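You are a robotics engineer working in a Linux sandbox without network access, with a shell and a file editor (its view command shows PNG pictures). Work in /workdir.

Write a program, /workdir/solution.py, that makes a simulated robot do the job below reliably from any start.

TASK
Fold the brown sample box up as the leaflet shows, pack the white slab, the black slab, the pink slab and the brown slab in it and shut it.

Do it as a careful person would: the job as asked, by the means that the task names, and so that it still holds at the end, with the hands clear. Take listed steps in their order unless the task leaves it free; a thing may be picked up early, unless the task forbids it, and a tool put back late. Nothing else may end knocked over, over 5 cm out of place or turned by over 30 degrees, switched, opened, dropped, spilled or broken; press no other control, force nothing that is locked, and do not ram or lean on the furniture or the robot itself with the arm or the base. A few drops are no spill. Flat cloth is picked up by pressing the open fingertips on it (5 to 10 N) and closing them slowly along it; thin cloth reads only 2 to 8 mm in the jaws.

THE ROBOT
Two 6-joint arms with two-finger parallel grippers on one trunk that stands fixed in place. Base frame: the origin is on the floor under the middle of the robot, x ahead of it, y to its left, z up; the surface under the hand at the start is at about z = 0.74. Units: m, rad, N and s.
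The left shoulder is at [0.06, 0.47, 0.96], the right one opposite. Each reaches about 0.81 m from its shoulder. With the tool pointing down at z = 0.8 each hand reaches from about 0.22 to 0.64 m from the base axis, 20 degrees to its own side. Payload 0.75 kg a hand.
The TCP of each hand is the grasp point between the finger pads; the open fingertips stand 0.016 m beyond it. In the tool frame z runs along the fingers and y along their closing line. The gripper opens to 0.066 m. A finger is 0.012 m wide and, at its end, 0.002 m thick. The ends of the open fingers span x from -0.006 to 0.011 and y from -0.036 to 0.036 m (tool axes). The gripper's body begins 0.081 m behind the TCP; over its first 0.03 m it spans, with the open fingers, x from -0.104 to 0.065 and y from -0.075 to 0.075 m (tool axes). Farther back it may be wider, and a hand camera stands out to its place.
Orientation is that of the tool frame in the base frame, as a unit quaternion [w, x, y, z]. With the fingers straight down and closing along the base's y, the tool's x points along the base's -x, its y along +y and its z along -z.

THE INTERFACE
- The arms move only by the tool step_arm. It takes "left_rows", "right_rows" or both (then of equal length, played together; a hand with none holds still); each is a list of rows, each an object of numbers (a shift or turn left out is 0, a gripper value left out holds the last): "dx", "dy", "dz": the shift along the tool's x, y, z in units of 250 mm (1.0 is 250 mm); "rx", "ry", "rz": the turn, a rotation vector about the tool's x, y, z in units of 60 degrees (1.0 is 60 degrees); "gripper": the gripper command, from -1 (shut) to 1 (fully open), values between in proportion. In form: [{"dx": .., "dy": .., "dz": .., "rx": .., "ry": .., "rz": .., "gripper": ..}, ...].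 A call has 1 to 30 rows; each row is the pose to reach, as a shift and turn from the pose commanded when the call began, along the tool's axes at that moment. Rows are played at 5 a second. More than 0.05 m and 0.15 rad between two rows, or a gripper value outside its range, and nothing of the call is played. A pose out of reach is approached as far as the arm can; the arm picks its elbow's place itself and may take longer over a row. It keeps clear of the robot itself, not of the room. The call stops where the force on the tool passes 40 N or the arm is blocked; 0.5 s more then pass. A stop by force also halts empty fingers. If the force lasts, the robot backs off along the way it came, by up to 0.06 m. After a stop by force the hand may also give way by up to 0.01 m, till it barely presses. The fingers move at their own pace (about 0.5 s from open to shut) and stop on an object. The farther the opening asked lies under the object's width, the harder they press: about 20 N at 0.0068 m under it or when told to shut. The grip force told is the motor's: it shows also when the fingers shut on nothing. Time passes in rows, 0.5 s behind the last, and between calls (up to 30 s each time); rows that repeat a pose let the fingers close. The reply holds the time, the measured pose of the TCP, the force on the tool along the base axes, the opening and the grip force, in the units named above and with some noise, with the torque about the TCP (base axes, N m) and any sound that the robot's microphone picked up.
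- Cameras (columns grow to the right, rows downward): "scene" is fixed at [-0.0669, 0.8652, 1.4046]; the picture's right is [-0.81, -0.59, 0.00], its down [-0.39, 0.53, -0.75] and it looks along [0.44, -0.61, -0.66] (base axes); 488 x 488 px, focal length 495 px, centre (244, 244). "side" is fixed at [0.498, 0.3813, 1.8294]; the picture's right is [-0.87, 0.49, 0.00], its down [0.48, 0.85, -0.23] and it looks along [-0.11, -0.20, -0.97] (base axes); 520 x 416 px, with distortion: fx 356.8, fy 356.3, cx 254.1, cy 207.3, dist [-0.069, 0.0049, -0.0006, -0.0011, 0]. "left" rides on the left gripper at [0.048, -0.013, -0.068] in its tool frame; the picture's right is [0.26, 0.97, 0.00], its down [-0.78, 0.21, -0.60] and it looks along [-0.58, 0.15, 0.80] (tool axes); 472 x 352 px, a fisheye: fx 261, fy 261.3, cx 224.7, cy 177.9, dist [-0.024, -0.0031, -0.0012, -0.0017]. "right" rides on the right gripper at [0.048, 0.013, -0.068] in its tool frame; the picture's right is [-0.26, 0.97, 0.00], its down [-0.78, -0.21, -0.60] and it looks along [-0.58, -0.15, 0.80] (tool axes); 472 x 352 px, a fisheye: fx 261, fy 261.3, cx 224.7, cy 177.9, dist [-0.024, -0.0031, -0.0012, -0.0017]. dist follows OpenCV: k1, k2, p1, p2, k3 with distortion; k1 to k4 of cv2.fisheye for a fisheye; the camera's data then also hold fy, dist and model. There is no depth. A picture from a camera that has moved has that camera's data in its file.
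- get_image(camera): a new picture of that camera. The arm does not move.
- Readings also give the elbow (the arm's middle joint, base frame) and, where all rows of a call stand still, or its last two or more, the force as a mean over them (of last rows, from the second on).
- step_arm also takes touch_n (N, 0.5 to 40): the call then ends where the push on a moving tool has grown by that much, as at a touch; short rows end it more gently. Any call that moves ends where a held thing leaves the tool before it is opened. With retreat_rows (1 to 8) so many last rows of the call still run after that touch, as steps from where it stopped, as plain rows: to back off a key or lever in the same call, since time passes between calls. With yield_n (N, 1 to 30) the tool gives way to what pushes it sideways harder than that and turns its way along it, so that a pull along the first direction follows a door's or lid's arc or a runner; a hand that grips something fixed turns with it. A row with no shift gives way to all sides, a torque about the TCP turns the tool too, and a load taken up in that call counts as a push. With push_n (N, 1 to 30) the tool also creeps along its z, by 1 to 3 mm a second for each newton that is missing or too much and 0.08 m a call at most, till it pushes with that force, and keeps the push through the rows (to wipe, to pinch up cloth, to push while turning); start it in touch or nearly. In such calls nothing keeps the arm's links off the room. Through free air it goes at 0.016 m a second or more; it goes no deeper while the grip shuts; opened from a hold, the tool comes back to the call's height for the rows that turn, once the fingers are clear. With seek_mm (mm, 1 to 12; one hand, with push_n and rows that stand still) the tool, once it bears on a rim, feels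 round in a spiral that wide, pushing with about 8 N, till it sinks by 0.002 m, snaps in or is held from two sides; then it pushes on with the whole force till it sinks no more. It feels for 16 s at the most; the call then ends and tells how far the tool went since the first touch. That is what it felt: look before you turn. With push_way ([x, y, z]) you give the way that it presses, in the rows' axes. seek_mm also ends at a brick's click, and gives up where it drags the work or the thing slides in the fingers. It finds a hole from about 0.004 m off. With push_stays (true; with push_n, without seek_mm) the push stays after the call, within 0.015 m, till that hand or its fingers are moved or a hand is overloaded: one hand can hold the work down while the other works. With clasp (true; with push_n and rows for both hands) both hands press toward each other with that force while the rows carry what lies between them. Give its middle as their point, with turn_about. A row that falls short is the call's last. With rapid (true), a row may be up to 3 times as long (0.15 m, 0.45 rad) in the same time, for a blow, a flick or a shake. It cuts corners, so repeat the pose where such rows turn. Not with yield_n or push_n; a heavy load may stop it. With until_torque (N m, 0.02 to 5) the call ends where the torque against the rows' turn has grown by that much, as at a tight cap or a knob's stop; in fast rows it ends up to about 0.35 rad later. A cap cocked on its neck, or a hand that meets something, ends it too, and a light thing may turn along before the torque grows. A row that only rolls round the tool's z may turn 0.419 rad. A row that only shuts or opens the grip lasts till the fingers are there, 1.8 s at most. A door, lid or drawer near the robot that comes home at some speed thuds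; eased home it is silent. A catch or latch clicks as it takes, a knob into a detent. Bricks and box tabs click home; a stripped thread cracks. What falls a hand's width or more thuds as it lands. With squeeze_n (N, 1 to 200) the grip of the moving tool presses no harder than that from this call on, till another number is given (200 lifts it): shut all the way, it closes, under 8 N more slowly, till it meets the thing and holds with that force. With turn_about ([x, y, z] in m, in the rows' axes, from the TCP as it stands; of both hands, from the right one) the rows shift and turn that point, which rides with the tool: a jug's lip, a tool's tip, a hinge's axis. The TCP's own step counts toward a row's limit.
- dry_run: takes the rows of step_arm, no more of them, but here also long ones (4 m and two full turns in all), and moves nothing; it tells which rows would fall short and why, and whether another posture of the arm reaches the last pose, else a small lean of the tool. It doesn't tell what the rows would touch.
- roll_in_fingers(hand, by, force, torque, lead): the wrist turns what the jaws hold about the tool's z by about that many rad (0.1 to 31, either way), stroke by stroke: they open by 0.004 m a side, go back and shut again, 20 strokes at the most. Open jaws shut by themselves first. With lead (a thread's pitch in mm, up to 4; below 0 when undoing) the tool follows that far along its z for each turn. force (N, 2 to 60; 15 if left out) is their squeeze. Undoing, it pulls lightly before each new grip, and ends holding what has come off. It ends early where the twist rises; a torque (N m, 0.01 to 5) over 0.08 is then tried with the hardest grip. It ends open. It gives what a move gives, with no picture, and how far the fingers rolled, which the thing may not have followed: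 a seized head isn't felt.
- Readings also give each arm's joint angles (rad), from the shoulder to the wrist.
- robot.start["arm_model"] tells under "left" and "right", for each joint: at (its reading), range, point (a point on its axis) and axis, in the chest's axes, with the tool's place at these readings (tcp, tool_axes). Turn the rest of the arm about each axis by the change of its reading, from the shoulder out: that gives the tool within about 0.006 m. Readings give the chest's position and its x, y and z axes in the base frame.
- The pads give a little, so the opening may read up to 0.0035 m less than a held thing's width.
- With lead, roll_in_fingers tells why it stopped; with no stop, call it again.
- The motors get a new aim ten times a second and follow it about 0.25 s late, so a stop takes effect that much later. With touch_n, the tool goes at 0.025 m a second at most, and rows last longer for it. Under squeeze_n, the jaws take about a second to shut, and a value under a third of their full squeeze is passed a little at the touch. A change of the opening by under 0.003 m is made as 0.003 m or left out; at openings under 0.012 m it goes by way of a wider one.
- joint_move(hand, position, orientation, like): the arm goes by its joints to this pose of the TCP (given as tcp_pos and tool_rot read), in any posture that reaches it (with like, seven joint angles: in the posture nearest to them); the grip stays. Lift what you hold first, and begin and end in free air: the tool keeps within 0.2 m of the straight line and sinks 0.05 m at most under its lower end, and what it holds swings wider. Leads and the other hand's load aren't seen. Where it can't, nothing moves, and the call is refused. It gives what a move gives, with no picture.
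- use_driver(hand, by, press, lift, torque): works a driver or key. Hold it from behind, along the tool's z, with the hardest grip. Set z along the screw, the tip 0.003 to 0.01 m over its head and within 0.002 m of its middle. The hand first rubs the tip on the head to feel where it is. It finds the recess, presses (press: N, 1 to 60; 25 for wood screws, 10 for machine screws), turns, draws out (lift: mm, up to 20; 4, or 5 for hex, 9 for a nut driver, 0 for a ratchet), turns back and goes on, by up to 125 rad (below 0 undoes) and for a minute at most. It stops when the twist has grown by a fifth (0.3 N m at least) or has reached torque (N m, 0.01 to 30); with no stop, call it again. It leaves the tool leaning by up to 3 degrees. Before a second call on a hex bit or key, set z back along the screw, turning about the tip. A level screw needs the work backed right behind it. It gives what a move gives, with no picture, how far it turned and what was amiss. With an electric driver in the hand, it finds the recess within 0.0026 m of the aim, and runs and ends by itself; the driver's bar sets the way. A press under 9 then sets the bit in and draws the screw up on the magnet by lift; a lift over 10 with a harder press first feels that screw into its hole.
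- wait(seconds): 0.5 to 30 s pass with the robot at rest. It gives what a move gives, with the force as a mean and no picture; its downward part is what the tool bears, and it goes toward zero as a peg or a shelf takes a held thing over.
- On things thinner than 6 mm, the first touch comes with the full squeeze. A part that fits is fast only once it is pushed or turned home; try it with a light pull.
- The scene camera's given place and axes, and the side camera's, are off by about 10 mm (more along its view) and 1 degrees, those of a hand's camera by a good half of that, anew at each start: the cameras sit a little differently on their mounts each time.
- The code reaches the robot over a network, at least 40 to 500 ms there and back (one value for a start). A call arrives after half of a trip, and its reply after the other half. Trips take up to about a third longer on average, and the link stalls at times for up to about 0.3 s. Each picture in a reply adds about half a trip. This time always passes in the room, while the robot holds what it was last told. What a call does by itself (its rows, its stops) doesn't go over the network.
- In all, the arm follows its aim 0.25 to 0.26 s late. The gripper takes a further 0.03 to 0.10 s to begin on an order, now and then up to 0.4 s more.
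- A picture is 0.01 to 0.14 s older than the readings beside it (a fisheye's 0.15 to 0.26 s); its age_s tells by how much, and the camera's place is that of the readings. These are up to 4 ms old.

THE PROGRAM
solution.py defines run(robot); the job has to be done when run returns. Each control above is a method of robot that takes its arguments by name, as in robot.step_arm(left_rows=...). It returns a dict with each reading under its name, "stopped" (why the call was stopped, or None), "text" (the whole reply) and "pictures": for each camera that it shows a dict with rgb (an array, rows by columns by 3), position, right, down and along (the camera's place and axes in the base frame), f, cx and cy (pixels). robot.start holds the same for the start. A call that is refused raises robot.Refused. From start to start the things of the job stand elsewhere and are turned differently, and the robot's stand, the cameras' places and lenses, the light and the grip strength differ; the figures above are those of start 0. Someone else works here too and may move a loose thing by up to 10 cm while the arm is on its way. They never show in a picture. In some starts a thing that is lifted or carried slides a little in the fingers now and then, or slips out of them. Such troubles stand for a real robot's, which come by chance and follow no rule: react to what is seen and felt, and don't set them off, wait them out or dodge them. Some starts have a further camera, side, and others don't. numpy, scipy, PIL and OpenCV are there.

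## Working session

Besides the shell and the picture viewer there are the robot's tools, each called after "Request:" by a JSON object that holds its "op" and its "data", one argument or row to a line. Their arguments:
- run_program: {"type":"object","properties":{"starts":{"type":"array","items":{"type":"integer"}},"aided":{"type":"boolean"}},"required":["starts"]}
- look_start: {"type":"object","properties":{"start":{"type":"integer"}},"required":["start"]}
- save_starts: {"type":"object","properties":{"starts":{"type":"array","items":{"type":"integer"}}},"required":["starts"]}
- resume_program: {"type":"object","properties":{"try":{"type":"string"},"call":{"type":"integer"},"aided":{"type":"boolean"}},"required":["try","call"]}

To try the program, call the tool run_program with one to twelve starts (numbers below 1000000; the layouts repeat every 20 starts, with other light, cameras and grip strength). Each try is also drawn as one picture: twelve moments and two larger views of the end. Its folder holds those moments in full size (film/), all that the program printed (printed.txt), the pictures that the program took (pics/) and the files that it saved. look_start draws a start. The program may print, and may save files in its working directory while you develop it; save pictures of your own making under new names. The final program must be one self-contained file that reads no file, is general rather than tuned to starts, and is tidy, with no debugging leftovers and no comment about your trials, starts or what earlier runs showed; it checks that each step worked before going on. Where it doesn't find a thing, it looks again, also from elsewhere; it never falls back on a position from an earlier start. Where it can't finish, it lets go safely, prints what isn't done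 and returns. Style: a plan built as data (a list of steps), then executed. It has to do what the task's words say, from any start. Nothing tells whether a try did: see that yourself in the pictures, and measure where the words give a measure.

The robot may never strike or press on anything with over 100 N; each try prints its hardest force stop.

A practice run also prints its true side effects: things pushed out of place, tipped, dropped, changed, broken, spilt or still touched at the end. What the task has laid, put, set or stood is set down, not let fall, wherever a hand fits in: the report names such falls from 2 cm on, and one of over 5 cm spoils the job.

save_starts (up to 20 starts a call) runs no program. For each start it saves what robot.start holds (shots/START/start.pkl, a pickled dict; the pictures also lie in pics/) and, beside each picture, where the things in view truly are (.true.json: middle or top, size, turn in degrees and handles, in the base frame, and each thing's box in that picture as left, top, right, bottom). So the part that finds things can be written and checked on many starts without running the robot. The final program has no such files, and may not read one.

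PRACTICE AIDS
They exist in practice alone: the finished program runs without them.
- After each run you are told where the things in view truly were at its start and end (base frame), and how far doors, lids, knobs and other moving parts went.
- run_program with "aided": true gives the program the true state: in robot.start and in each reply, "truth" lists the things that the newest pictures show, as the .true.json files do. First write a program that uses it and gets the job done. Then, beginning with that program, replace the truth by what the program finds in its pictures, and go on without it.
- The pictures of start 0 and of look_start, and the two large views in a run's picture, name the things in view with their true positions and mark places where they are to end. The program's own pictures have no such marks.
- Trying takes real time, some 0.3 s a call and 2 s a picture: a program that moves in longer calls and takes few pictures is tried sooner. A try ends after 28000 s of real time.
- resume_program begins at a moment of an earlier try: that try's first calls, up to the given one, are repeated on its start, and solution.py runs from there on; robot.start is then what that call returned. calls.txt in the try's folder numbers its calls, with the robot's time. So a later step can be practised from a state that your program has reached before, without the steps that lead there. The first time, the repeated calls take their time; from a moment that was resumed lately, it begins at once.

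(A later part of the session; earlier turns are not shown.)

```bash
cd /workdir/runs/002_start0; ls . pics film; cat calls.txt | cut -c1-200; grep -v -E "^(right_|chest|left_elbow)" printed.txt | cut -c1-420 | head -150
```

```text
.:
calls.txt
film
film.png
pics
printed.txt
solution.py

film:
00_0s.png
01_0s.png
02_6s.png
03_6s.png
04_6s.png
05_12s.png
06_12s.png
07_18s.png
08_18s.png
09_18s.png
10_20s.png
11_20s.png

pics:
000_left.json
000_left.png
000_right.json
000_right.png
000_scene.json
000_scene.png
000_side.json
000_side.png
002_left.json
002_left.png
004_left.json
004_left.png
007_left.json
007_left.png
009_left.json
009_left.png
011_left.json
011_left.png
014_left.json
014_left.png
1 2.8 s step_arm
2 2.9 s get_image
3 4.3 s step_arm
4 4.3 s get_image
5 6.2 s step_arm
6 6.2 s get_image
7 7.5 s step_arm
8 7.5 s get_image
9 9.2 s step_arm
10 9.2 s get_image
11 11.9 s step_arm
12 11.9 s get_image
13 14.7 s step_arm
14 16.8 s step_arm
15 18.3 s wait
16 19.3 s step_arm
17 20.3 s step_arm
18 20.4 s dry_run
dict_keys(['stopped', 'text', 'clock', 'left_tcp_pos', 'left_tool_rot', 'left_wrist_force', 'left_torque', 'left_finger_gap', 'left_grasp_force', 'left_joint angles', 'left_elbow', 'right_tcp_pos', 'right_tool_rot', 'right_wrist_force', 'right_torque', 'right_finger_gap', 'right_grasp_force', 'right_joint angles', 'right_elbow', 'chest position', 'chest axes', 'truth', 'pictures', 'arm_model'])
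['brown sample box', 'white slab', 'brown sample box inside', 'black slab', 'pink slab', 'brown slab', 'brown sample box left front ear', 'sample job board', 'brown sample box wall top', 'brown sample box front wall', 'brown sample box inner wall', 'brown sample box left side', 'brown sample box right front ear', 'brown sample box left back ear', 'brown sample box right side', 'brown sample box back wall']
---- cmd [0.5, 0.36, 0.93]
clock: 2.8
left_tcp_pos: [0.4989, 0.3596, 0.9348]
left_tool_rot: [0.218, 0.125, 0.967, -0.032]
left_wrist_force: [4.3, -0.7, 5.5]
left_torque: [0.11, 0.22, -0.04]
left_finger_gap: 0.066
left_grasp_force: 0.0
left_joint angles: [0.241, 0.133, 0.0, 1.902, 0.024, 0.663, -0.033]
left joints allow a turn about the tool's z of: [2.967, -2.967]
['stopped', 'text', 'clock', 'left_tcp_pos', 'left_tool_rot', 'left_wrist_force', 'left_torque', 'left_finger_gap', 'left_grasp_force', 'left_joint angles', 'left_elbow', 'right_tcp_pos', 'right_tool_rot', 'right_wrist_force', 'right_torque', 'right_finger_gap', 'right_grasp_force', 'right_joint angles', 'right_elbow', "left joints allow a turn about the tool's z of", 'chest position', 'chest axes', 'truth', 'picture
taken
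['stopped', 'text', 'taken', 'truth', 'pictures']
---- cmd [0.55, 0.46, 0.93]
clock: 4.3
left_tcp_pos: [0.5443, 0.4565, 0.9289]
left_tool_rot: [0.295, 0.123, 0.946, -0.044]
left_wrist_force: [-11.2, -1.0, 0.9]
left_torque: [-0.03, 0.29, -0.13]
left_finger_gap: 0.066
left_grasp_force: 0.1
left_joint angles: [-0.049, 0.192, 0.0, 1.901, 0.391, 0.501, -0.599]
left joints allow a turn about the tool's z of: [2.443, -3.665]
['stopped', 'text', 'clock', 'left_tcp_pos', 'left_tool_rot', 'left_wrist_force', 'left_torque', 'left_finger_gap', 'left_grasp_force', 'left_joint angles', 'left_elbow', 'right_tcp_pos', 'right_tool_rot', 'right_wrist_force', 'right_torque', 'right_finger_gap', 'right_grasp_force', 'right_joint angles', 'right_elbow', "left joints allow a turn about the tool's z of", 'chest position', 'chest axes', 'truth', 'picture
---- cmd [0.55, 0.3, 0.93]
clock: 6.2
left_tcp_pos: [0.5474, 0.3015, 0.9305]
left_tool_rot: [0.298, 0.12, 0.946, -0.042]
left_wrist_force: [-12.5, 4.8, -1.6]
left_torque: [-0.16, -0.27, 0.0]
left_finger_gap: 0.066
left_grasp_force: 0.1
left_joint angles: [0.353, 0.265, 0.0, 1.791, -0.105, 0.48, 0.176]
left joints allow a turn about the tool's z of: [3.142, -2.793]
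['stopped', 'text', 'clock', 'left_tcp_pos', 'left_tool_rot', 'left_wrist_force', 'left_torque', 'left_finger_gap', 'left_grasp_force', 'left_joint angles', 'left_elbow', 'right_tcp_pos', 'right_tool_rot', 'right_wrist_force', 'right_torque', 'right_finger_gap', 'right_grasp_force', 'right_joint angles', 'right_elbow', "left joints allow a turn about the tool's z of", 'chest position', 'chest axes', 'truth', 'picture
---- cmd [0.55, 0.3, 0.85]
clock: 7.5
left_tcp_pos: [0.5485, 0.2988, 0.8572]
left_tool_rot: [0.302, 0.123, 0.944, -0.045]
left_wrist_force: [3.6, -1.7, 4.4]
left_torque: [0.14, 0.21, 0.03]
left_finger_gap: 0.066
left_grasp_force: 0.1
left_joint angles: [0.354, 0.401, 0.0, 1.868, -0.18, 0.258, 0.255]
left joints allow a turn about the tool's z of: [3.316, -2.793]
['stopped', 'text', 'clock', 'left_tcp_pos', 'left_tool_rot', 'left_wrist_force', 'left_torque', 'left_finger_gap', 'left_grasp_force', 'left_joint angles', 'left_elbow', 'right_tcp_pos', 'right_tool_rot', 'right_wrist_force', 'right_torque', 'right_finger_gap', 'right_grasp_force', 'right_joint angles', 'right_elbow', "left joints allow a turn about the tool's z of", 'chest position', 'chest axes', 'truth', 'picture
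---- cmd [0.55, 0.43, 0.85]
clock: 9.2
left_tcp_pos: [0.5489, 0.4254, 0.8378]
left_tool_rot: [0.289, 0.126, 0.948, -0.047]
left_wrist_force: [13.8, -1.0, -6.0]
left_torque: [0.14, -0.19, 0.06]
left_finger_gap: 0.066
left_grasp_force: 0.1
left_joint angles: [0.033, 0.391, 0.0, 1.962, 0.604, 0.255, -0.777]
left joints allow a turn about the tool's z of: [2.269, -3.84]
['stopped', 'text', 'clock', 'left_tcp_pos', 'left_tool_rot', 'left_wrist_force', 'left_torque', 'left_finger_gap', 'left_grasp_force', 'left_joint angles', 'left_elbow', 'right_tcp_pos', 'right_tool_rot', 'right_wrist_force', 'right_torque', 'right_finger_gap', 'right_grasp_force', 'right_joint angles', 'right_elbow', "left joints allow a turn about the tool's z of", 'chest position', 'chest axes', 'truth', 'picture
---- cmd [0.3, 0.55, 0.93]
clock: 11.9
left_tcp_pos: [0.301, 0.5471, 0.9252]
left_tool_rot: [-0.002, -0.255, 0.967, -0.01]
left_wrist_force: [9.9, 2.8, -0.7]
left_torque: [0.0, -0.24, 0.0]
left_finger_gap: 0.066
left_grasp_force: 0.1
left_joint angles: [-0.323, -0.232, 0.0, 2.29, 0.021, 1.089, 0.182]
left joints allow a turn about the tool's z of: [3.142, -2.793]
['stopped', 'text', 'clock', 'left_tcp_pos', 'left_tool_rot', 'left_wrist_force', 'left_torque', 'left_finger_gap', 'left_grasp_force', 'left_joint angles', 'left_elbow', 'right_tcp_pos', 'right_tool_rot', 'right_wrist_force', 'right_torque', 'right_finger_gap', 'right_grasp_force', 'right_joint angles', 'right_elbow', "left joints allow a turn about the tool's z of", 'chest position', 'chest axes', 'truth', 'picture
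{'name': 'brown sample box', 'centre': [0.43, 0.306, 0.741], 'size': [0.183, 0.193, 0.003], 'yaw': 2.0, 'tilt': 0, 'foot_top_z': [0.74, 0.743]}
{'name': 'white slab', 'centre': [0.488, -0.065, 0.759], 'size': [0.05, 0.07, 0.02], 'yaw': -152.0, 'tilt': 0, 'foot_top_z': [0.749, 0.769]}
{'name': 'brown sample box inside', 'top': [0.43, 0.307, 0.743], 'size': [0.156, 0.156], 'yaw': 2.0}
{'name': 'black slab', 'centre': [0.407, -0.104, 0.759], 'size': [0.05, 0.07, 0.02], 'yaw': -157.0, 'tilt': 0, 'foot_top_z': [0.749, 0.769]}
{'name': 'pink slab', 'centre': [0.534, -0.159, 0.759], 'size': [0.05, 0.07, 0.02], 'yaw': -155.0, 'tilt': 0, 'foot_top_z': [0.749, 0.769]}
{'name': 'brown slab', 'centre': [0.453, -0.198, 0.759], 'size': [0.05, 0.07, 0.02], 'yaw': -150.0, 'tilt': 0, 'foot_top_z': [0.749, 0.769]}
{'name': 'brown sample box left lid wing', 'centre': [0.315, 0.545, 0.741], 'handles': [[0.299, 0.556, 0.741]], 'moves': 'turns', 'axis': [-0.03, 1.0, 0.0], 'pivot': [0.335, 0.542, 0.741], 'now': 0.0, 'shut_open': [90.0, 0.0]}
{'name': 'brown sample box lid', 'centre': [0.422, 0.545, 0.741], 'moves': 'turns', 'axis': [1.0, 0.03, 0.0], 'pivot': [0.425, 0.453, 0.741], 'now': 0.0, 'shut_open': [90.0, 0.0]}
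{'name': 'brown sample box left back ear', 'centre': [0.309, 0.424, 0.741], 'handles': [[0.318, 0.446, 0.741]], 'moves': 'turns', 'axis': [1.0, 0.03, 0.0], 'pivot': [0.309, 0.395, 0.741], 'now': 0.0, 'shut_open': [90.0, 0.0]}
{'name': 'brown sample box lid flap', 'centre': [0.418, 0.657, 0.741], 'handles': [[0.418, 0.671, 0.741]], 'moves': 'turns', 'axis': [1.0, 0.03, 0.0], 'pivot': [0.419, 0.636, 0.741], 'now': 0.0, 'shut_open': [90.0, 0.0]}
{'name': 'brown sample box back wall', 'centre': [0.426, 0.428, 0.741], 'moves': 'turns', 'axis': [1.0, 0.03, 0.0], 'pivot': [0.426, 0.402, 0.741], 'now': -0.0, 'shut_open': [90.0, 0.0]}
{'name': 'brown sample box right lid wing', 'centre': [0.529, 0.552, 0.741], 'handles': [[0.543, 0.564, 0.741]], 'moves': 'turns', 'axis': [0.03, -1.0, 0.0], 'pivot': [0.509, 0.548, 0.741], 'now': 0.0, 'shut_open': [90.0, 0.0]}
{'name': 'brown sample box left side', 'centre': [0.313, 0.302, 0.741], 'moves': 'turns', 'axis': [-0.03, 1.0, 0.0], 'pivot': [0.338, 0.303, 0.741], 'now': 0.0, 'shut_open': [90.0, 0.0]}
{'name': 'brown sample box right back ear', 'centre': [0.543, 0.431, 0.741], 'handles': [[0.538, 0.453, 0.741]], 'moves': 'turns', 'axis': [1.0, 0.03, 0.0], 'pivot': [0.544, 0.403, 0.741], 'now': 0.0, 'shut_open': [90.0, 0.0]}
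{'name': 'sample job board', 'centre': [0.47, -0.131, 0.744], 'size': [0.2, 0.22, 0.009], 'yaw': -154.0, 'tilt': 0, 'foot_top_z': [0.74, 0.749]}
{'name': 'brown sample box right side', 'centre': [0.547, 0.31, 0.741], 'moves': 'turns', 'axis': [0.03, -1.0, 0.0], 'pivot': [0.521, 0.309, 0.741], 'now': 0.0, 'shut_open': [90.0, 0.0]}
---- cmd [0.43, 0.3, 0.78]
clock: 14.7
left_tcp_pos: [0.4269, 0.2989, 0.7827]
left_tool_rot: [-0.002, -0.005, 1.0, -0.005]
left_wrist_force: [-12.2, 6.0, 1.8]
left_torque: [-0.02, -0.29, -0.04]
left_finger_gap: 0.0
left_grasp_force: 15.2
left_joint angles: [0.431, 0.492, 0.0, 1.873, 0.016, 0.777, 0.428]
left joints allow a turn about the tool's z of: [3.491, -2.618]
['stopped', 'text', 'clock', 'left_tcp_pos', 'left_tool_rot', 'left_wrist_force', 'left_torque', 'left_finger_gap', 'left_grasp_force', 'left_joint angles', 'left_elbow', 'right_tcp_pos', 'right_tool_rot', 'right_wrist_force', 'right_torque', 'right_finger_gap', 'right_grasp_force', 'right_joint angles', 'right_elbow', "left joints allow a turn about the tool's z of", 'chest position', 'chest axes', 'truth', 'picture
---- cmd [0.43, 0.3, 0.73]
clock: 16.8
left_tcp_pos: [0.4283, 0.2978, 0.7591]
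left_tool_rot: [-0.001, -0.001, 1.0, -0.005]
left_wrist_force: [-1.0, 1.1, 0.7]
left_torque: [-0.13, -0.25, -0.06]
left_finger_gap: 0.0
left_grasp_force: 16.4
left_joint angles: [0.433, 0.552, 0.0, 1.868, 0.016, 0.721, 0.422]
left joints allow a turn about the tool's z of: [3.491, -2.618]
stopped in row 2 (left hand): the force on the tool changed by as much as was asked; the commanded pose now lies on the row's line, as far along as the tool got
['stopped', 'text', 'clock', 'left_tcp_pos', 'left_tool_rot', 'left_wrist_force', 'left_torque', 'left_finger_gap', 'left_grasp_force', 'left_joint angles', 'left_elbow', 'right_tcp_pos', 'right_tool_rot', 'right_wrist_force', 'right_torque', 'right_finger_gap', 'right_grasp_force', 'right_joint angles', 'right_elbow', "left joints allow a turn about the tool's z of", 'chest position', 'chest axes', 'stopped in row 2
clock: 18.3
left_tcp_pos: [0.4283, 0.2977, 0.7591]
left_tool_rot: [-0.001, -0.001, 1.0, -0.005]
left_wrist_force: [-1.3, 0.1, -0.3]
left_mean force: [-1.06, 0.79, -0.03]
left_torque: [-0.04, -0.14, -0.05]
left_finger_gap: 0.0
left_grasp_force: 15.8
left_joint angles: [0.433, 0.552, 0.0, 1.868, 0.016, 0.721, 0.422]
clock: 19.3
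left_tcp_pos: [0.4283, 0.2977, 0.7592]
left_tool_rot: [-0.001, -0.001, 1.0, -0.005]
left_wrist_force: [-0.5, 0.4, 0.0]
left_mean force: [-0.62, 0.64, -0.13]
left_torque: [-0.08, -0.14, -0.01]
left_finger_gap: 0.0
left_grasp_force: 16.0
left_joint angles: [0.433, 0.552, 0.0, 1.868, 0.016, 0.721, 0.422]
left joints allow a turn about the tool's z of: [3.491, -2.618]
clock: 20.3
left_tcp_pos: [0.4232, 0.3003, 0.7681]
left_tool_rot: [-0.014, -0.001, 1.0, 0.002]
left_wrist_force: [0.7, -0.1, -6.8]
left_torque: [-0.22, -0.24, 0.05]
left_finger_gap: 0.0
left_grasp_force: 16.0
left_joint angles: [0.433, 0.531, 0.0, 1.868, 0.014, 0.771, 0.424]
left joints allow a turn about the tool's z of: [3.491, -2.618]
left hand would fall short: row 1 (row 1: joint 2 at its end (1 is at the shoulder); short by 0.542 m and 0.0 rad; no clear posture reaches the last pose from here)
```

```bash
cd /workdir && cat > dev/cam.py <<'EOF'
import numpy as np, cv2, json
def load(path):
    d=json.load(open(path.replace('.png','.json')))
    d={k:(np.array(v) if isinstance(v,list) else v) for k,v in d.items()}
    d['rgb']=cv2.imread(path)[...,::-1].copy()
    return d
def project(c,P):
    P=np.asarray(P,float)
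    M=np.array([c['right'],c['down'],c['along']])
    q=(P-c['position'])@M.T
    x,y,z=q[...,0],q[...,1],q[...,2]
    fy=c.get('fy',c['f'])
    if c.get('model')=='fisheye':
        r=np.hypot(x,y)+1e-12; th=np.arctan2(r,z); k=c['dist']; t2=th*th
        td=th*(1+t2*(k[0]+t2*(k[1]+t2*(k[2]+t2*k[3]))))
        u,v=x/r*td,y/r*td
    else:
        u,v=x/z,y/z
        if 'dist' in c:
            k1,k2,p1,p2,k3=c['dist']; r2=u*u+v*v; g=1+r2*(k1+r2*(k2+r2*k3))
            u,v=u*g+2*p1*u*v+p2*(r2+2*u*u), v*g+p1*(r2+2*v*v)+2*p2*u*v
    return np.stack([c['f']*u+c['cx'],fy*v+c['cy']],-1)
def warp(c,o,ex,ey,w,h):
    u,v=np.meshgrid(np.arange(w),np.arange(h))
    P=np.asarray(o)+u[...,None]*np.asarray(ex)+v[...,None]*np.asarray(ey)
    m=project(c,P).astype(np.float32)
    return cv2.remap(c['rgb'],m[...,0],m[...,1],cv2.INTER_CUBIC)
def virt(c,look,up,f,w,h):
    a=np.array(look,float);a/=np.linalg.norm(a); r=np.cross(a,up); r/=np.linalg.norm(r); d=np.cross(a,r)
    return warp(c,c['position']+a-r*w/2/f-d*h/2/f,r/f,d/f,w,h)
def save(p,im): cv2.imwrite(p,im[...,::-1])
EOF
cd dev; python3 -c "
from cam import *
ims=[]
for n in ('004','007','009','011'):
    c=load(f'../runs/002_start0/pics/{n}_left.png')
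    ims.append(virt(c,[1,-0.25,-0.55],[0,0,1],480,900,700))
save('../pics/leaf.png',np.vstack([np.hstack(ims[:2]),np.hstack(ims[2:])]))
"
```

```text
(no output)
```

View /workdir/pics/leaf.png

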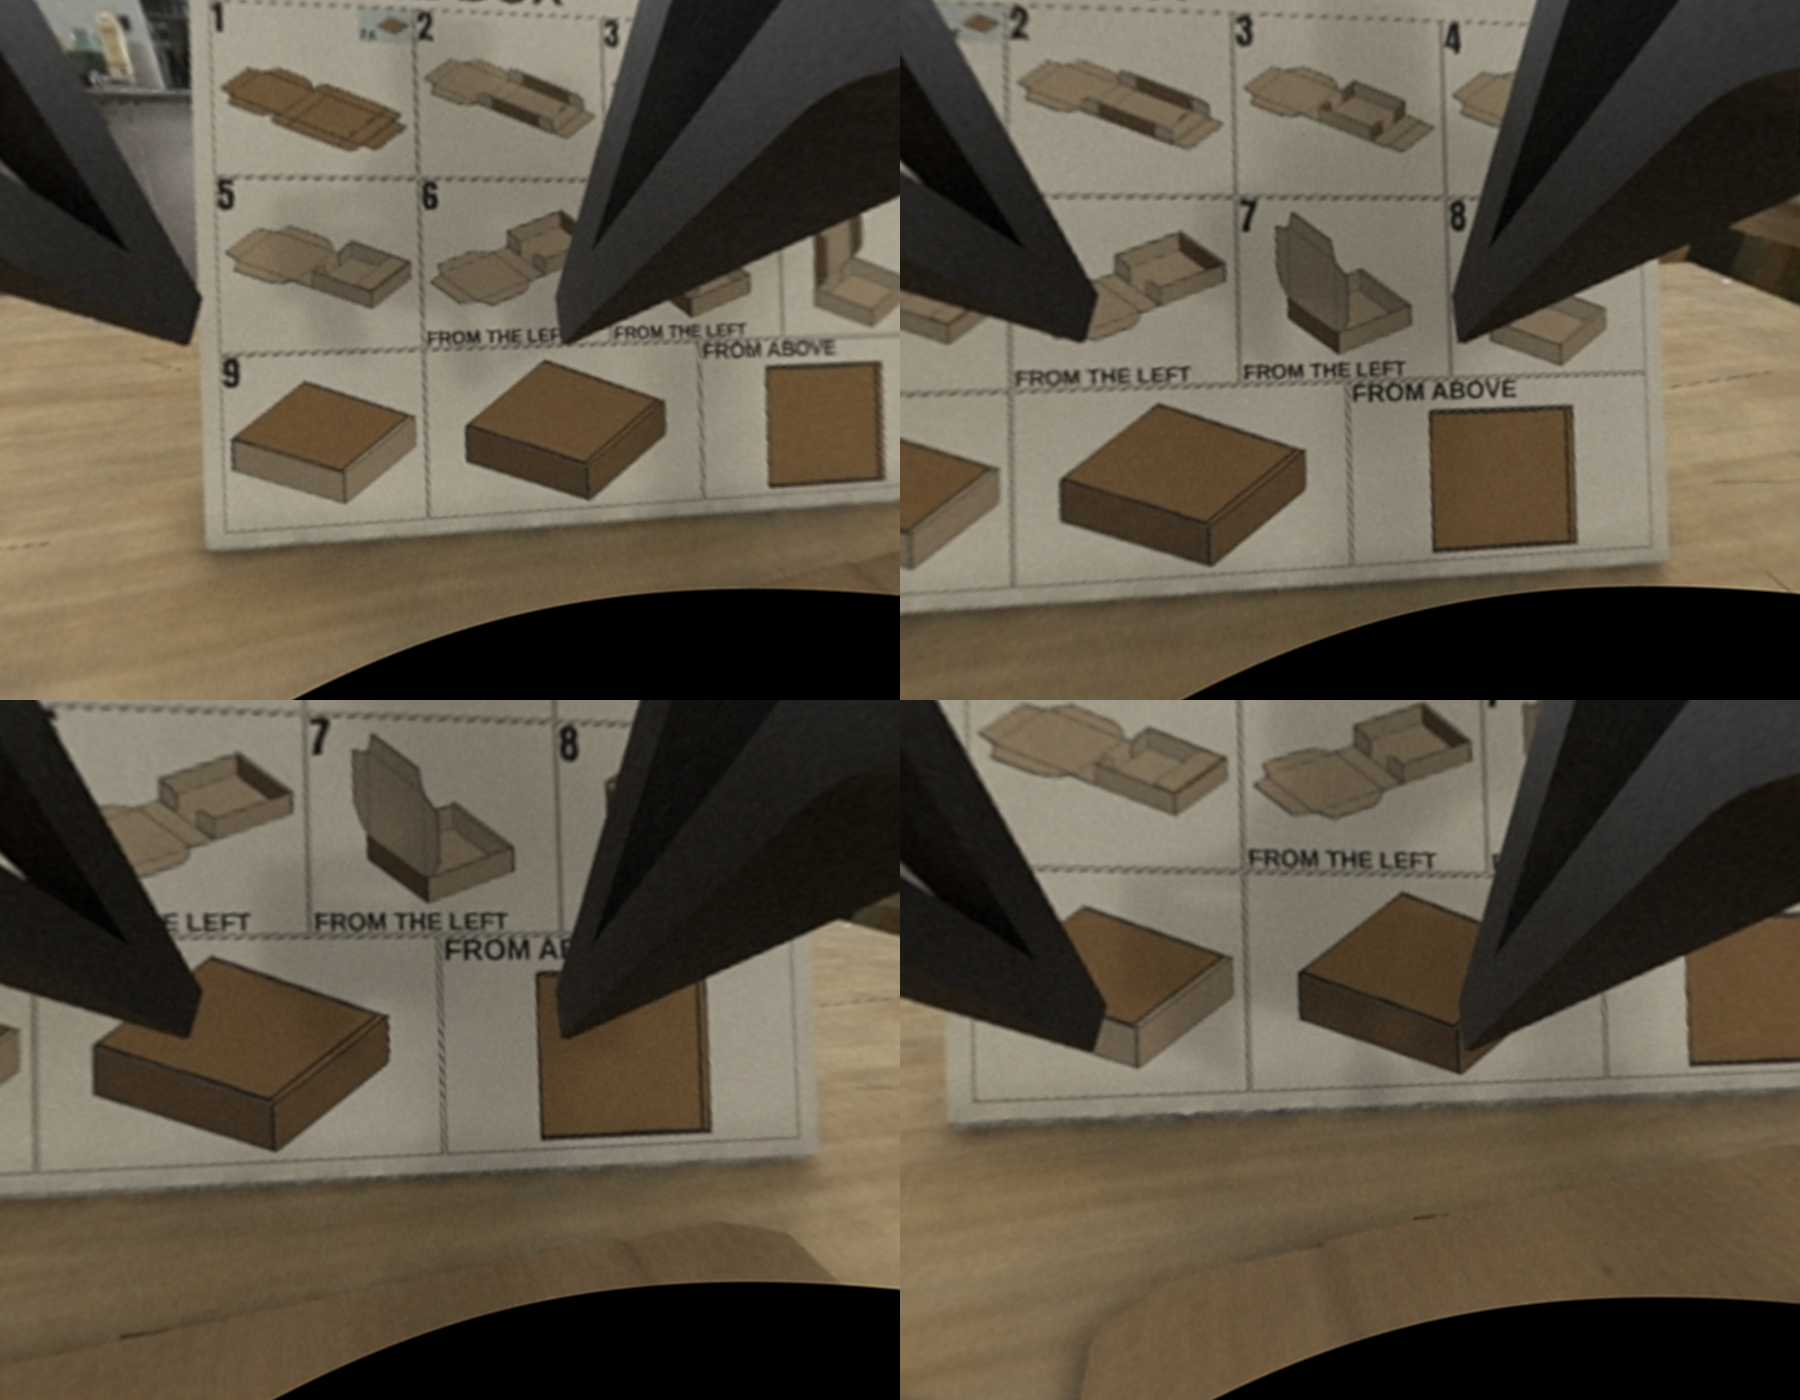

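```bash
cd /workdir
cd dev; cat > outline.py <<'EOF'
from cam import *
import glob
def truth(s):
    T={}
    for f in glob.glob(f'../shots/{s}/pics/*.true.json'):
        for t in json.load(open(f))['things']: T[t['name']]=t
    return T
if __name__=='__main__':
    ims=[]
    for s,cn in ((0,'left'),(2,'scene'),(17,'scene')):
        b=truth(s)['brown sample box']; a=np.radians(b['yaw'])
        X=np.array([np.cos(a),np.sin(a),0]);Y=np.array([-np.sin(a),np.cos(a),0])
        c=load(f'../shots/{s}/pics/000_{cn}.png'); k=0.0005
        o=np.array(b['centre'])+[0,0,.002]-0.17*X+0.40*Y
        ims.append(warp(c,o,X*k,-Y*k,680,1280))
    save('../pics/tmp.png',np.hstack(ims))
EOF
python3 outline.py
```

```text
(no output)
```

View /workdir/pics/tmp.png

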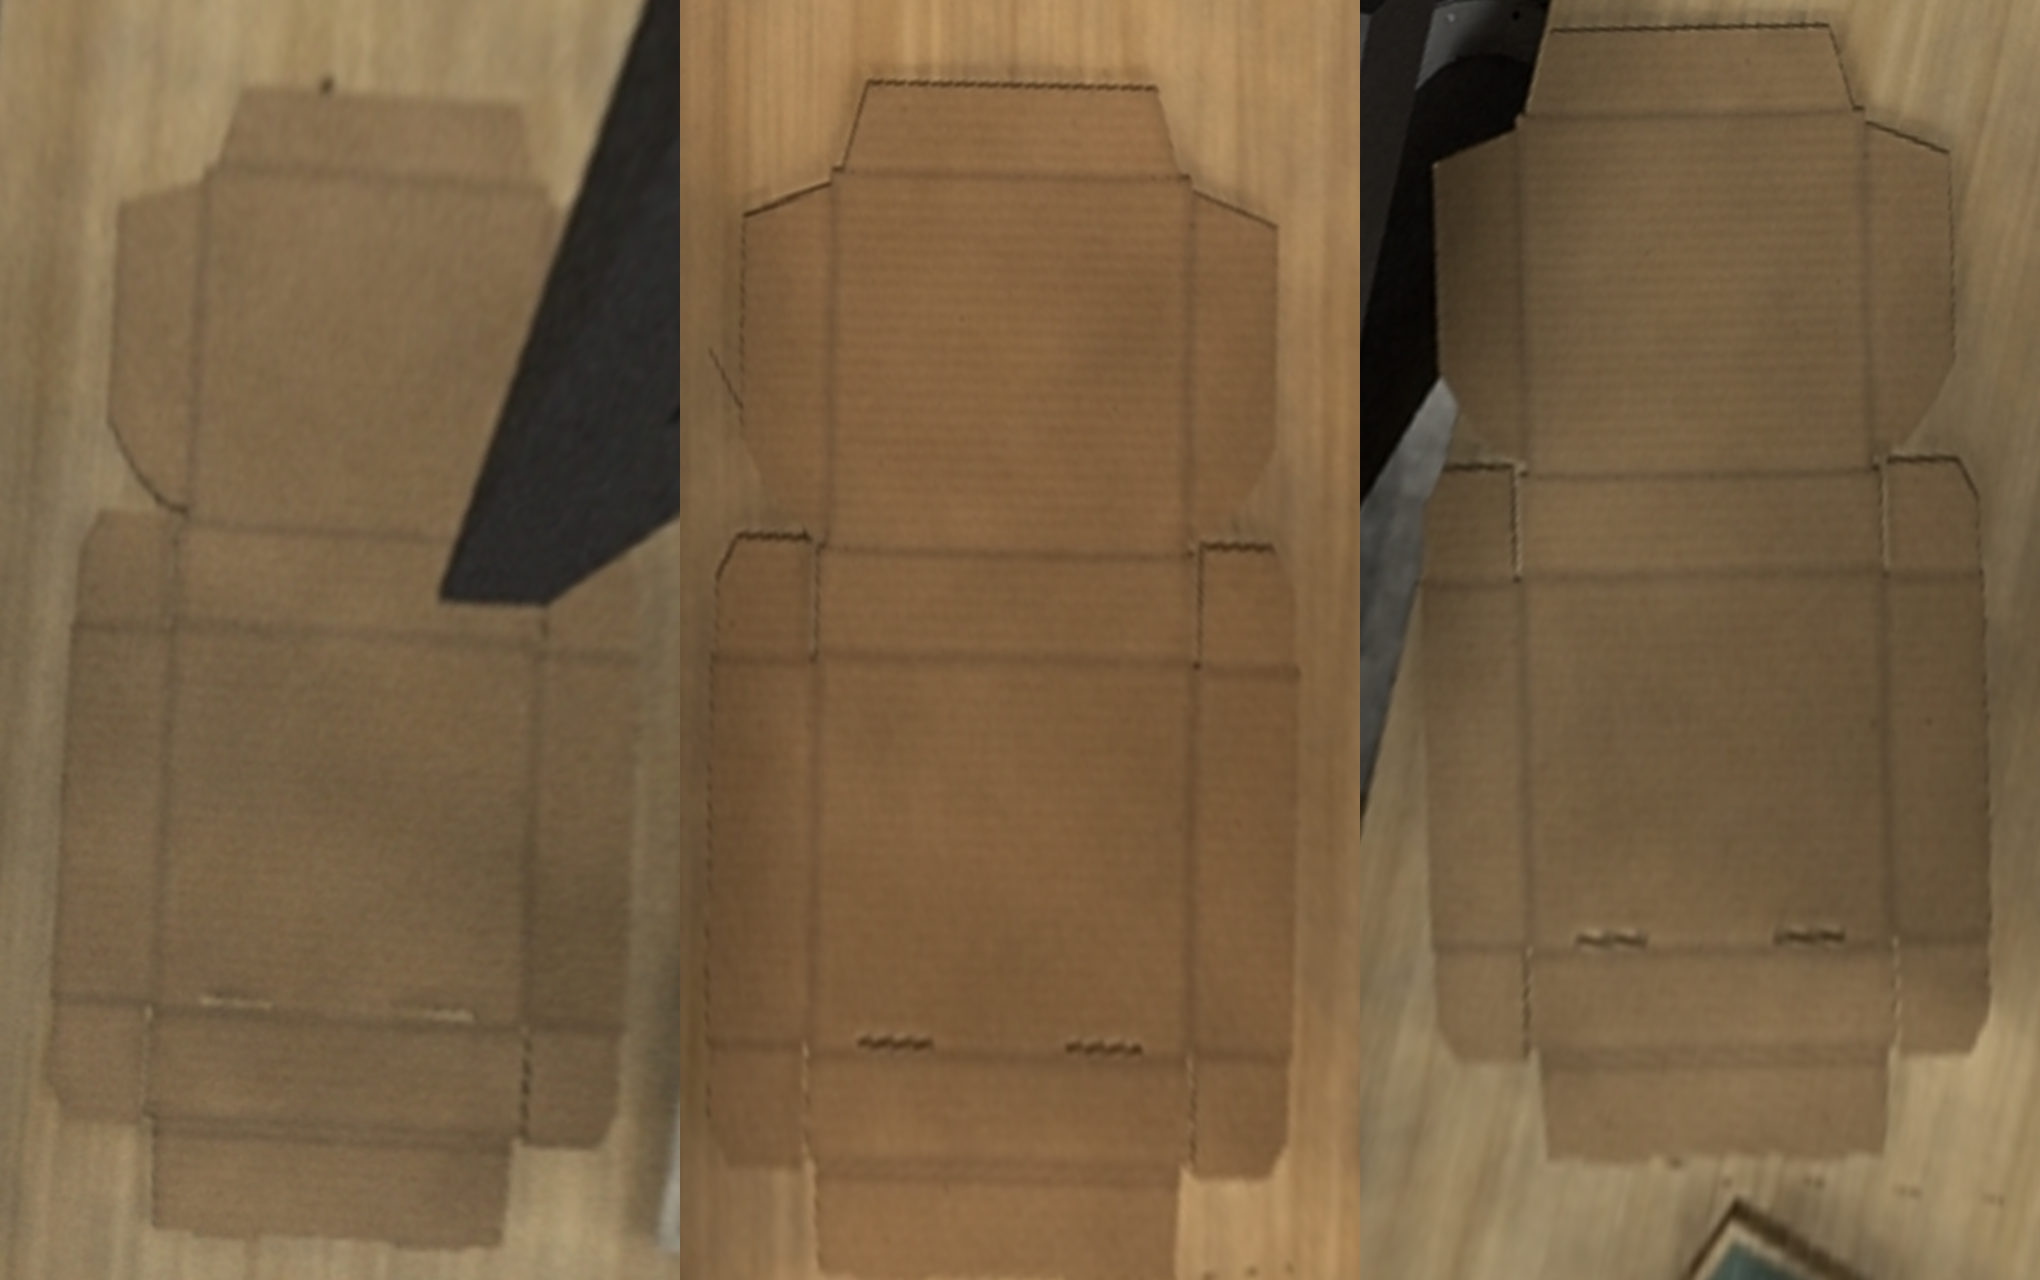

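```bash
cd /workdir/dev && cat > kin.py <<'EOF'
import math
import numpy as np
from scipy.spatial.transform import Rotation

SHOULDER = {"left": np.array([0.06, 0.47, 0.96]), "right": np.array([0.06, -0.47, 0.96])}
UPPER, FORE, HAND, CRANK = 0.3059, 0.300, 0.1997, 0.1959
LIMITS = np.array([[-3.05, 3.05], [-1.81, 1.22], [0.04, 3.10], [-3.05, 3.05], [-1.83, 2.19], [-3.05, 3.05]])
EX, EY, EZ = np.eye(3)


def rot(v):
    return Rotation.from_rotvec(v).as_matrix()


def rotvec(R):
    return Rotation.from_matrix(R).as_rotvec()


def Rx(a):
    c, s = math.cos(a), math.sin(a)
    return np.array([[1, 0, 0], [0, c, -s], [0, s, c]])


def Ry(a):
    c, s = math.cos(a), math.sin(a)
    return np.array([[c, 0, s], [0, 1, 0], [-s, 0, c]])


def Rz(a):
    c, s = math.cos(a), math.sin(a)
    return np.array([[c, -s, 0], [s, c, 0], [0, 0, 1]])


def chain(hand, q):
    """TCP place, tool axes, and the joints' points and axes; q: six angles in the arm's own signs."""
    R1 = Rz(q[0])
    p0 = SHOULDER[hand]
    elbow = p0 + R1 @ Ry(q[1] + CRANK)[:, 2] * UPPER
    R3 = R1 @ Ry(q[1] + q[2])
    wrist = elbow + R3[:, 2] * FORE
    R4 = R3 @ Rz(q[3])
    R6 = R4 @ Ry(q[4]) @ Rz(q[5])
    points = np.array([p0, p0, elbow, wrist, wrist, wrist])
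    axes = np.array([EZ, R1[:, 1], R1[:, 1], R3[:, 2], R4[:, 1], R6[:, 2]])
    return wrist + R6[:, 2] * HAND, R6, points, axes


def fk(hand, q):
    return chain(hand, q)[:2]


def jacobian(hand, q):
    p, _, points, axes = chain(hand, q)
    return np.vstack([np.cross(axes, p - points).T, axes.T])


def ik(hand, p, R, near=None):
    """Elbow-up joint angles for a pose, the wrist as near to `near` as can be; None if out of reach."""
    w = p - R[:, 2] * HAND - SHOULDER[hand]
    d = np.linalg.norm(w)
    if d > UPPER + FORE - 0.001:
        return None
    q0 = math.atan2(w[1], w[0])
    lean = math.atan2(math.hypot(w[0], w[1]), w[2])
    q1 = lean - math.acos((UPPER ** 2 + d * d - FORE ** 2) / (2 * UPPER * d)) - CRANK
    q2 = math.pi - math.acos((UPPER ** 2 + FORE ** 2 - d * d) / (2 * UPPER * FORE)) + CRANK
    M = (Rz(q0) @ Ry(q1 + q2)).T @ R
    q4 = math.atan2(math.hypot(M[0, 2], M[1, 2]), M[2, 2])
    q3, q5 = math.atan2(M[1, 2], M[0, 2]), math.atan2(M[2, 1], -M[2, 0])
    near = np.zeros(6) if near is None else near
    options = []
    for a, b, c in ((q3, q4, q5), (q3 + math.pi, -q4, q5 + math.pi)):
        a, c = (a + math.pi) % (2 * math.pi) - math.pi, (c + math.pi) % (2 * math.pi) - math.pi
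        q = np.array([q0, q1, q2, a, b, c])
        if np.all(q >= LIMITS[:, 0]) and np.all(q <= LIMITS[:, 1]):
            options.append(q)
    return min(options, key=lambda q: np.sum((q - near)[3:] ** 2), default=None)


SIGNS = {"left": np.array([-1, 1, 1, -1, 1, -1]), "right": np.array([1, 1, 1, 1, 1, 1])}


def joints_of(reply, hand):
    return np.delete(np.array(reply[hand + "_joint angles"], float), 2) * SIGNS[hand]


def pose_of(reply, hand):
    w, x, y, z = reply[hand + "_tool_rot"]
    return np.array(reply[hand + "_tcp_pos"], float), Rotation.from_quat([x, y, z, w]).as_matrix()
EOF
python3 -c "
from kin import *
import pickle
for s in range(0,20,3):
    st=pickle.load(open(f'../shots/{s}/start.pkl','rb'))
    for h in ('left','right'):
        q=joints_of(st,h); p,R=fk(h,q); p0,R0=pose_of(st,h)
        print(h,((p-p0)*1000).round(1),np.degrees(rotvec(R@R0.T)).round(2),(ik(h,p0,R0)-q).round(3), st['chest position'])
"
cat > exp_fric.py <<'EOF'

import pickle
def run(robot):
    rng = np.random.default_rng(1)
    st = robot.start
    H = ('left', 'right')
    log = []
    D = np.diag([-1., 1, -1])
    cmd = {}
    for h, p in (('left', [0.38, 0.3, 0.88]), ('right', [0.38, -0.2, 0.90])):
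        r = robot.joint_move(hand=h, position=p, orientation=[0, 0, 1, 0])
        print(r['text'].split('chest axes')[-1], r[h + '_tcp_pos'], r['clock'])
        cmd[h] = (np.array(p), D)
    q0 = {h: ik(h, *cmd[h]) for h in H}
    q = {h: q0[h].copy() for h in H}
    def go(qn, n, hold=0):
        rows = {}
        for h in H:
            p0, R0 = cmd[h]
            rows[h + '_rows'] = []
            for i in list(range(1, n + 1)) + [n] * hold:
                p, R = fk(h, q[h] + (qn[h] - q[h]) * i / n)
                rows[h + '_rows'].append(dict(zip(('dx', 'dy', 'dz', 'rx', 'ry', 'rz'), map(float, np.r_[R0.T @ (p - p0) / 0.25, rotvec(R0.T @ R) / np.radians(60)]))))
            cmd[h] = (p, R); q[h] = qn[h].copy()
        r = robot.step_arm(**rows)
        log.append(({h: q[h].copy() for h in H}, {k: v for k, v in r.items() if k not in ('truth', 'pictures')}))
    for d in (1, -1, 1):
        for i in range(14):
            go({h: q[h] + d * 0.004 * np.array([1, 1, -1, 2, 2, 2]) for h in H}, 1)
    for i in range(40):
        go({h: q0[h] + rng.uniform(-1, 1, 6) * [0.15, 0.07, 0.07, 0.2, 0.2, 0.3] for h in H}, 8)
        if i % 4 == 0:
            go(dict(q), 1, 8)
    pickle.dump(log, open('log.pkl', 'wb'))
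EOF
cat kin.py exp_fric.py > ../solution.py
```

```text
left [ 0.  -0.  -0.1] [0.06 0.07 0.  ] [-0.    -0.001  0.001  0.    -0.002 -0.   ] [-0.0, 0.0001, 0.9601]
right [-0.4  0.6  0.2] [-0.04  0.01  0.11] [-0.002 -0.001  0.002  0.    -0.002  0.   ] [-0.0, 0.0001, 0.9601]
left [0.4 0.6 0.7] [-0.03 -0.1  -0.02] [-0.002  0.001  0.001 -0.    -0.    -0.002] [0.0001, -0.0001, 0.9599]
right [-0.3  0.3 -0.2] [0.02 0.04 0.11] [-0.     0.001 -0.001  0.     0.     0.001] [0.0001, -0.0001, 0.9599]
left [-0.  -0.1 -0. ] [-0.07  0.01  0.  ] [-0.     0.    -0.001  0.001  0.001 -0.   ] [-0.0001, 0.0001, 0.9599]
right [-0.   0.   0.4] [ 0.14  0.06 -0.07] [ 0.001  0.001  0.    -0.003 -0.     0.   ] [-0.0001, 0.0001, 0.9599]
left [-0.5  0.2  0.1] [0.05 0.06 0.  ] [ 0.     0.001 -0.001  0.    -0.002  0.   ] [0.0, 0.0001, 0.9601]
right [ 0.1 -0.4  0.3] [-0.1   0.15  0.06] [ 0.001 -0.001  0.003 -0.    -0.005  0.002] [0.0, 0.0001, 0.9601]
left [-0.4 -0.2  0.1] [-0.05  0.14 -0.11] [-0.    -0.     0.     0.002 -0.002 -0.002] [0.0, 0.0, 0.96]
right [-0.   0.1 -0.2] [-0.09 -0.04  0.11] [-0.001 -0.001  0.001  0.001 -0.001  0.001] [0.0, 0.0, 0.96]
left [-0.2 -0.5 -0.2] [0.03 0.14 0.  ] [ 0.    -0.002  0.002  0.002 -0.002  0.   ] [0.0001, -0.0001, 0.9599]
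right [ 0.   0.2 -0.3] [-0.08  0.17  0.11] [ 0.    -0.003  0.003 -0.001 -0.003  0.002] [0.0001, -0.0001, 0.9599]
left [-0.3 -0.2  0.3] [ 0.03  0.02 -0.06] [ 0.001 -0.     0.001  0.    -0.002 -0.   ] [-0.0, 0.0, 0.96]
right [-0.1  0.2 -0.1] [0.05 0.07 0.11] [ 0.    -0.001  0.    -0.001 -0.     0.002] [-0.0, 0.0, 0.96]
```

Request:
{"op": "run_program", "data": {
  "starts": [0,1]
}}

```text
start 0: the program ran to its end; ended at 149 s after 94 calls; force stops 0; side effects: none; picture: runs/003_start0/film.png
truly, at the start (base frame, m): brown sample box middle [0.43, 0.306, 0.741], turned 2.0 degrees; white slab middle [0.488, -0.065, 0.759], turned -152.0 degrees; brown sample box inside top [0.43, 0.307, 0.743], turned 2.0 degrees; black slab middle [0.407, -0.104, 0.759], turned -157.0 degrees; pink slab middle [0.534, -0.159, 0.759], turned -155.0 degrees; brown slab middle [0.453, -0.198, 0.759], turned -150.0 degrees; brown sample box left front ear middle [0.317, 0.18, 0.741], turned to -0.0 degrees (shut 90.0, open 0.0); sample job board middle [0.47, -0.131, 0.744], turned -154.0 degrees; brown sample box wall top middle [0.435, 0.155, 0.741], turned to -0.0 degrees (shut 90.0, open 0.0); brown sample box front wall middle [0.434, 0.184, 0.741], turned to -0.0 degrees (shut 90.0, open 0.0); brown sample box inner wall middle [0.435, 0.126, 0.741], turned to 0.0 degrees (shut 90.0, open 0.0); brown sample box left side middle [0.313, 0.302, 0.741], turned to 0.0 degrees (shut 90.0, open 0.0); brown sample box right front ear middle [0.551, 0.187, 0.741], turned to -0.0 degrees (shut 90.0, open 0.0); brown sample box left back ear middle [0.309, 0.424, 0.741], turned to 0.0 degrees (shut 90.0, open 0.0); brown sample box right side middle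 [0.547, 0.31, 0.741], turned to 0.0 degrees (shut 90.0, open 0.0); brown sample box back wall middle [0.426, 0.428, 0.741], turned to -0.0 degrees (shut 90.0, open 0.0)
truly, at the end (base frame, m): brown sample box middle [0.43, 0.306, 0.741], turned 2.0 degrees; white slab middle [0.488, -0.065, 0.759], turned -152.0 degrees; brown sample box inside top [0.43, 0.307, 0.743], turned 2.0 degrees; black slab middle [0.407, -0.104, 0.759], turned -157.0 degrees; pink slab middle [0.534, -0.159, 0.759], turned -155.0 degrees; brown slab middle [0.453, -0.198, 0.759], turned -150.0 degrees; brown sample box left side middle [0.313, 0.302, 0.741], turned to 0.0 degrees (shut 90.0, open 0.0); brown sample box left back ear middle [0.309, 0.424, 0.741], turned to 0.0 degrees (shut 90.0, open 0.0); brown sample box back wall middle [0.426, 0.428, 0.741], turned to -0.0 degrees (shut 90.0, open 0.0); sample job board middle [0.47, -0.131, 0.744], turned -154.0 degrees; brown sample box left front ear middle [0.317, 0.18, 0.741], turned to -0.0 degrees (shut 90.0, open 0.0); brown sample box front wall middle [0.434, 0.184, 0.741], turned to -0.0 degrees (shut 90.0, open 0.0); brown sample box wall top middle [0.435, 0.155, 0.741], turned to -0.0 degrees (shut 90.0, open 0.0); brown sample box right side middle [0.547, 0.31, 0.741], turned to 0.0 degrees (shut 90.0, open 0.0); brown sample box inner wall middle [0.435, 0.126, 0.741], turned to 0.0 degrees (shut 90.0, open 0.0); brown sample box right back ear middle [0.543, 0.431, 0.741], turned to 0.0 degrees (shut 90.0, open 0.0)
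truly, parts that move: brown sample box left front ear turns from 90 (shut) to 0 (open) degrees: -0 at the start, -0 to -0 on the way, -0 at the end; brown sample box wall top turns from 90 (shut) to 0 (open) degrees: -0 at the start, -0 to -0 on the way, -0 at the end; brown sample box front wall turns from 90 (shut) to 0 (open) degrees: -0 at the start, -0 to -0 on the way, -0 at the end; brown sample box inner wall turns from 90 (shut) to 0 (open) degrees: 0 at the start, 0 to 0 on the way, 0 at the end; brown sample box left side turns from 90 (shut) to 0 (open) degrees: 0 at the start, 0 to 0 on the way, 0 at the end; brown sample box right front ear turns from 90 (shut) to 0 (open) degrees: -0 at the start, -0 to -0 on the way, -0 at the end; brown sample box left back ear turns from 90 (shut) to 0 (open) degrees: 0 at the start, 0 to 0 on the way, 0 at the end; brown sample box right side turns from 90 (shut) to 0 (open) degrees: 0 at the start, 0 to 0 on the way, 0 at the end
: [[1.0, 0.0, 0.0], [0.0, 1.0, 0.0], [0.0, 0.0, 1.0]] [0.38, 0.299, 0.8797] 1.5
: [[1.0, 0.0, 0.0], [0.0, 1.0, 0.0], [0.0, 0.0, 1.0]] [0.3786, -0.1987, 0.8998] 2.8

start 1: the program ran to its end; ended at 149 s after 94 calls; force stops 0; side effects: none; picture: runs/003_start1/film.png
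truly, at the start (base frame, m): brown sample box middle [0.377, 0.18, 0.741], turned 2.0 degrees; white slab middle [0.346, -0.196, 0.759], turned 1.0 degrees; brown sample box inside top [0.377, 0.182, 0.743], turned 2.0 degrees; black slab middle [0.436, -0.198, 0.759], turned -4.0 degrees; pink slab middle [0.348, -0.091, 0.759], turned -2.0 degrees; brown slab middle [0.438, -0.093, 0.759], turned 3.0 degrees; brown sample box left side middle [0.26, 0.177, 0.741], turned to 0.0 degrees (shut 90.0, open 0.0); brown sample box front wall middle [0.38, 0.058, 0.741], turned to -0.0 degrees (shut 90.0, open 0.0); sample job board middle [0.392, -0.145, 0.744], turned -1.0 degrees; brown sample box left front ear middle [0.263, 0.055, 0.741], turned to -0.0 degrees (shut 90.0, open 0.0); brown sample box wall top middle [0.381, 0.029, 0.741], turned to -0.0 degrees (shut 90.0, open 0.0); brown sample box inner wall middle [0.382, 0.001, 0.741], turned to 0.0 degrees (shut 90.0, open 0.0); brown sample box right side middle [0.494, 0.184, 0.741], turned to 0.0 degrees (shut 90.0, open 0.0); brown sample box right front ear middle [0.497, 0.061, 0.741], turned to -0.0 degrees (shut 90.0, open 0.0); brown sample box back wall middle [0.373, 0.303, 0.741], turned to -0.0 degrees (shut 90.0, open 0.0); brown sample box left back ear middle [0.257, 0.299, 0.741], turned to 0.0 degrees (shut 90.0, open 0.0)
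truly, at the end (base frame, m): brown sample box middle [0.377, 0.18, 0.741], turned 2.0 degrees; white slab middle [0.346, -0.196, 0.759], turned 1.0 degrees; brown sample box inside top [0.377, 0.182, 0.743], turned 2.0 degrees; black slab middle [0.436, -0.198, 0.759], turned -4.0 degrees; pink slab middle [0.348, -0.091, 0.759], turned -2.0 degrees; brown slab middle [0.438, -0.093, 0.759], turned 3.0 degrees; brown sample box back wall middle [0.373, 0.303, 0.741], turned to -0.0 degrees (shut 90.0, open 0.0); sample job board middle [0.392, -0.145, 0.744], turned -1.0 degrees; brown sample box left back ear middle [0.257, 0.299, 0.741], turned to 0.0 degrees (shut 90.0, open 0.0); brown sample box lid middle [0.37, 0.42, 0.741], turned to 0.0 degrees (shut 90.0, open 0.0); brown sample box right back ear middle [0.49, 0.305, 0.741], turned to 0.0 degrees (shut 90.0, open 0.0); brown sample box left lid wing middle [0.263, 0.42, 0.741], turned to 0.0 degrees (shut 90.0, open 0.0); brown sample box right lid wing middle [0.477, 0.426, 0.741], turned to 0.0 degrees (shut 90.0, open 0.0); brown sample box left side middle [0.26, 0.177, 0.741], turned to 0.0 degrees (shut 90.0, open 0.0); brown sample box right side middle [0.494, 0.184, 0.741], turned to 0.0 degrees (shut 90.0, open 0.0); brown sample box inner wall middle [0.382, 0.001, 0.741], turned to 0.0 degrees (shut 90.0, open 0.0)
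truly, parts that move: brown sample box left side turns from 90 (shut) to 0 (open) degrees: 0 at the start, 0 to 0 on the way, 0 at the end; brown sample box front wall turns from 90 (shut) to 0 (open) degrees: -0 at the start, -0 to -0 on the way, -0 at the end; brown sample box left front ear turns from 90 (shut) to 0 (open) degrees: -0 at the start, -0 to -0 on the way, -0 at the end; brown sample box wall top turns from 90 (shut) to 0 (open) degrees: -0 at the start, -0 to -0 on the way, -0 at the end; brown sample box inner wall turns from 90 (shut) to 0 (open) degrees: 0 at the start, 0 to 0 on the way, 0 at the end; brown sample box right side turns from 90 (shut) to 0 (open) degrees: 0 at the start, 0 to 0 on the way, 0 at the end; brown sample box right front ear turns from 90 (shut) to 0 (open) degrees: -0 at the start, -0 to -0 on the way, -0 at the end; brown sample box back wall turns from 90 (shut) to 0 (open) degrees: -0 at the start, -0 to -0 on the way, -0 at the end
: [[1.0, 0.0, 0.0], [0.0, 1.0, 0.0], [0.0, 0.0, 1.0]] [0.3775, 0.3004, 0.8683] 1.5
: [[1.0, 0.0, 0.0], [0.0, 1.0, 0.0], [0.0, 0.0, 1.0]] [0.3808, -0.2014, 0.9004] 2.6
```

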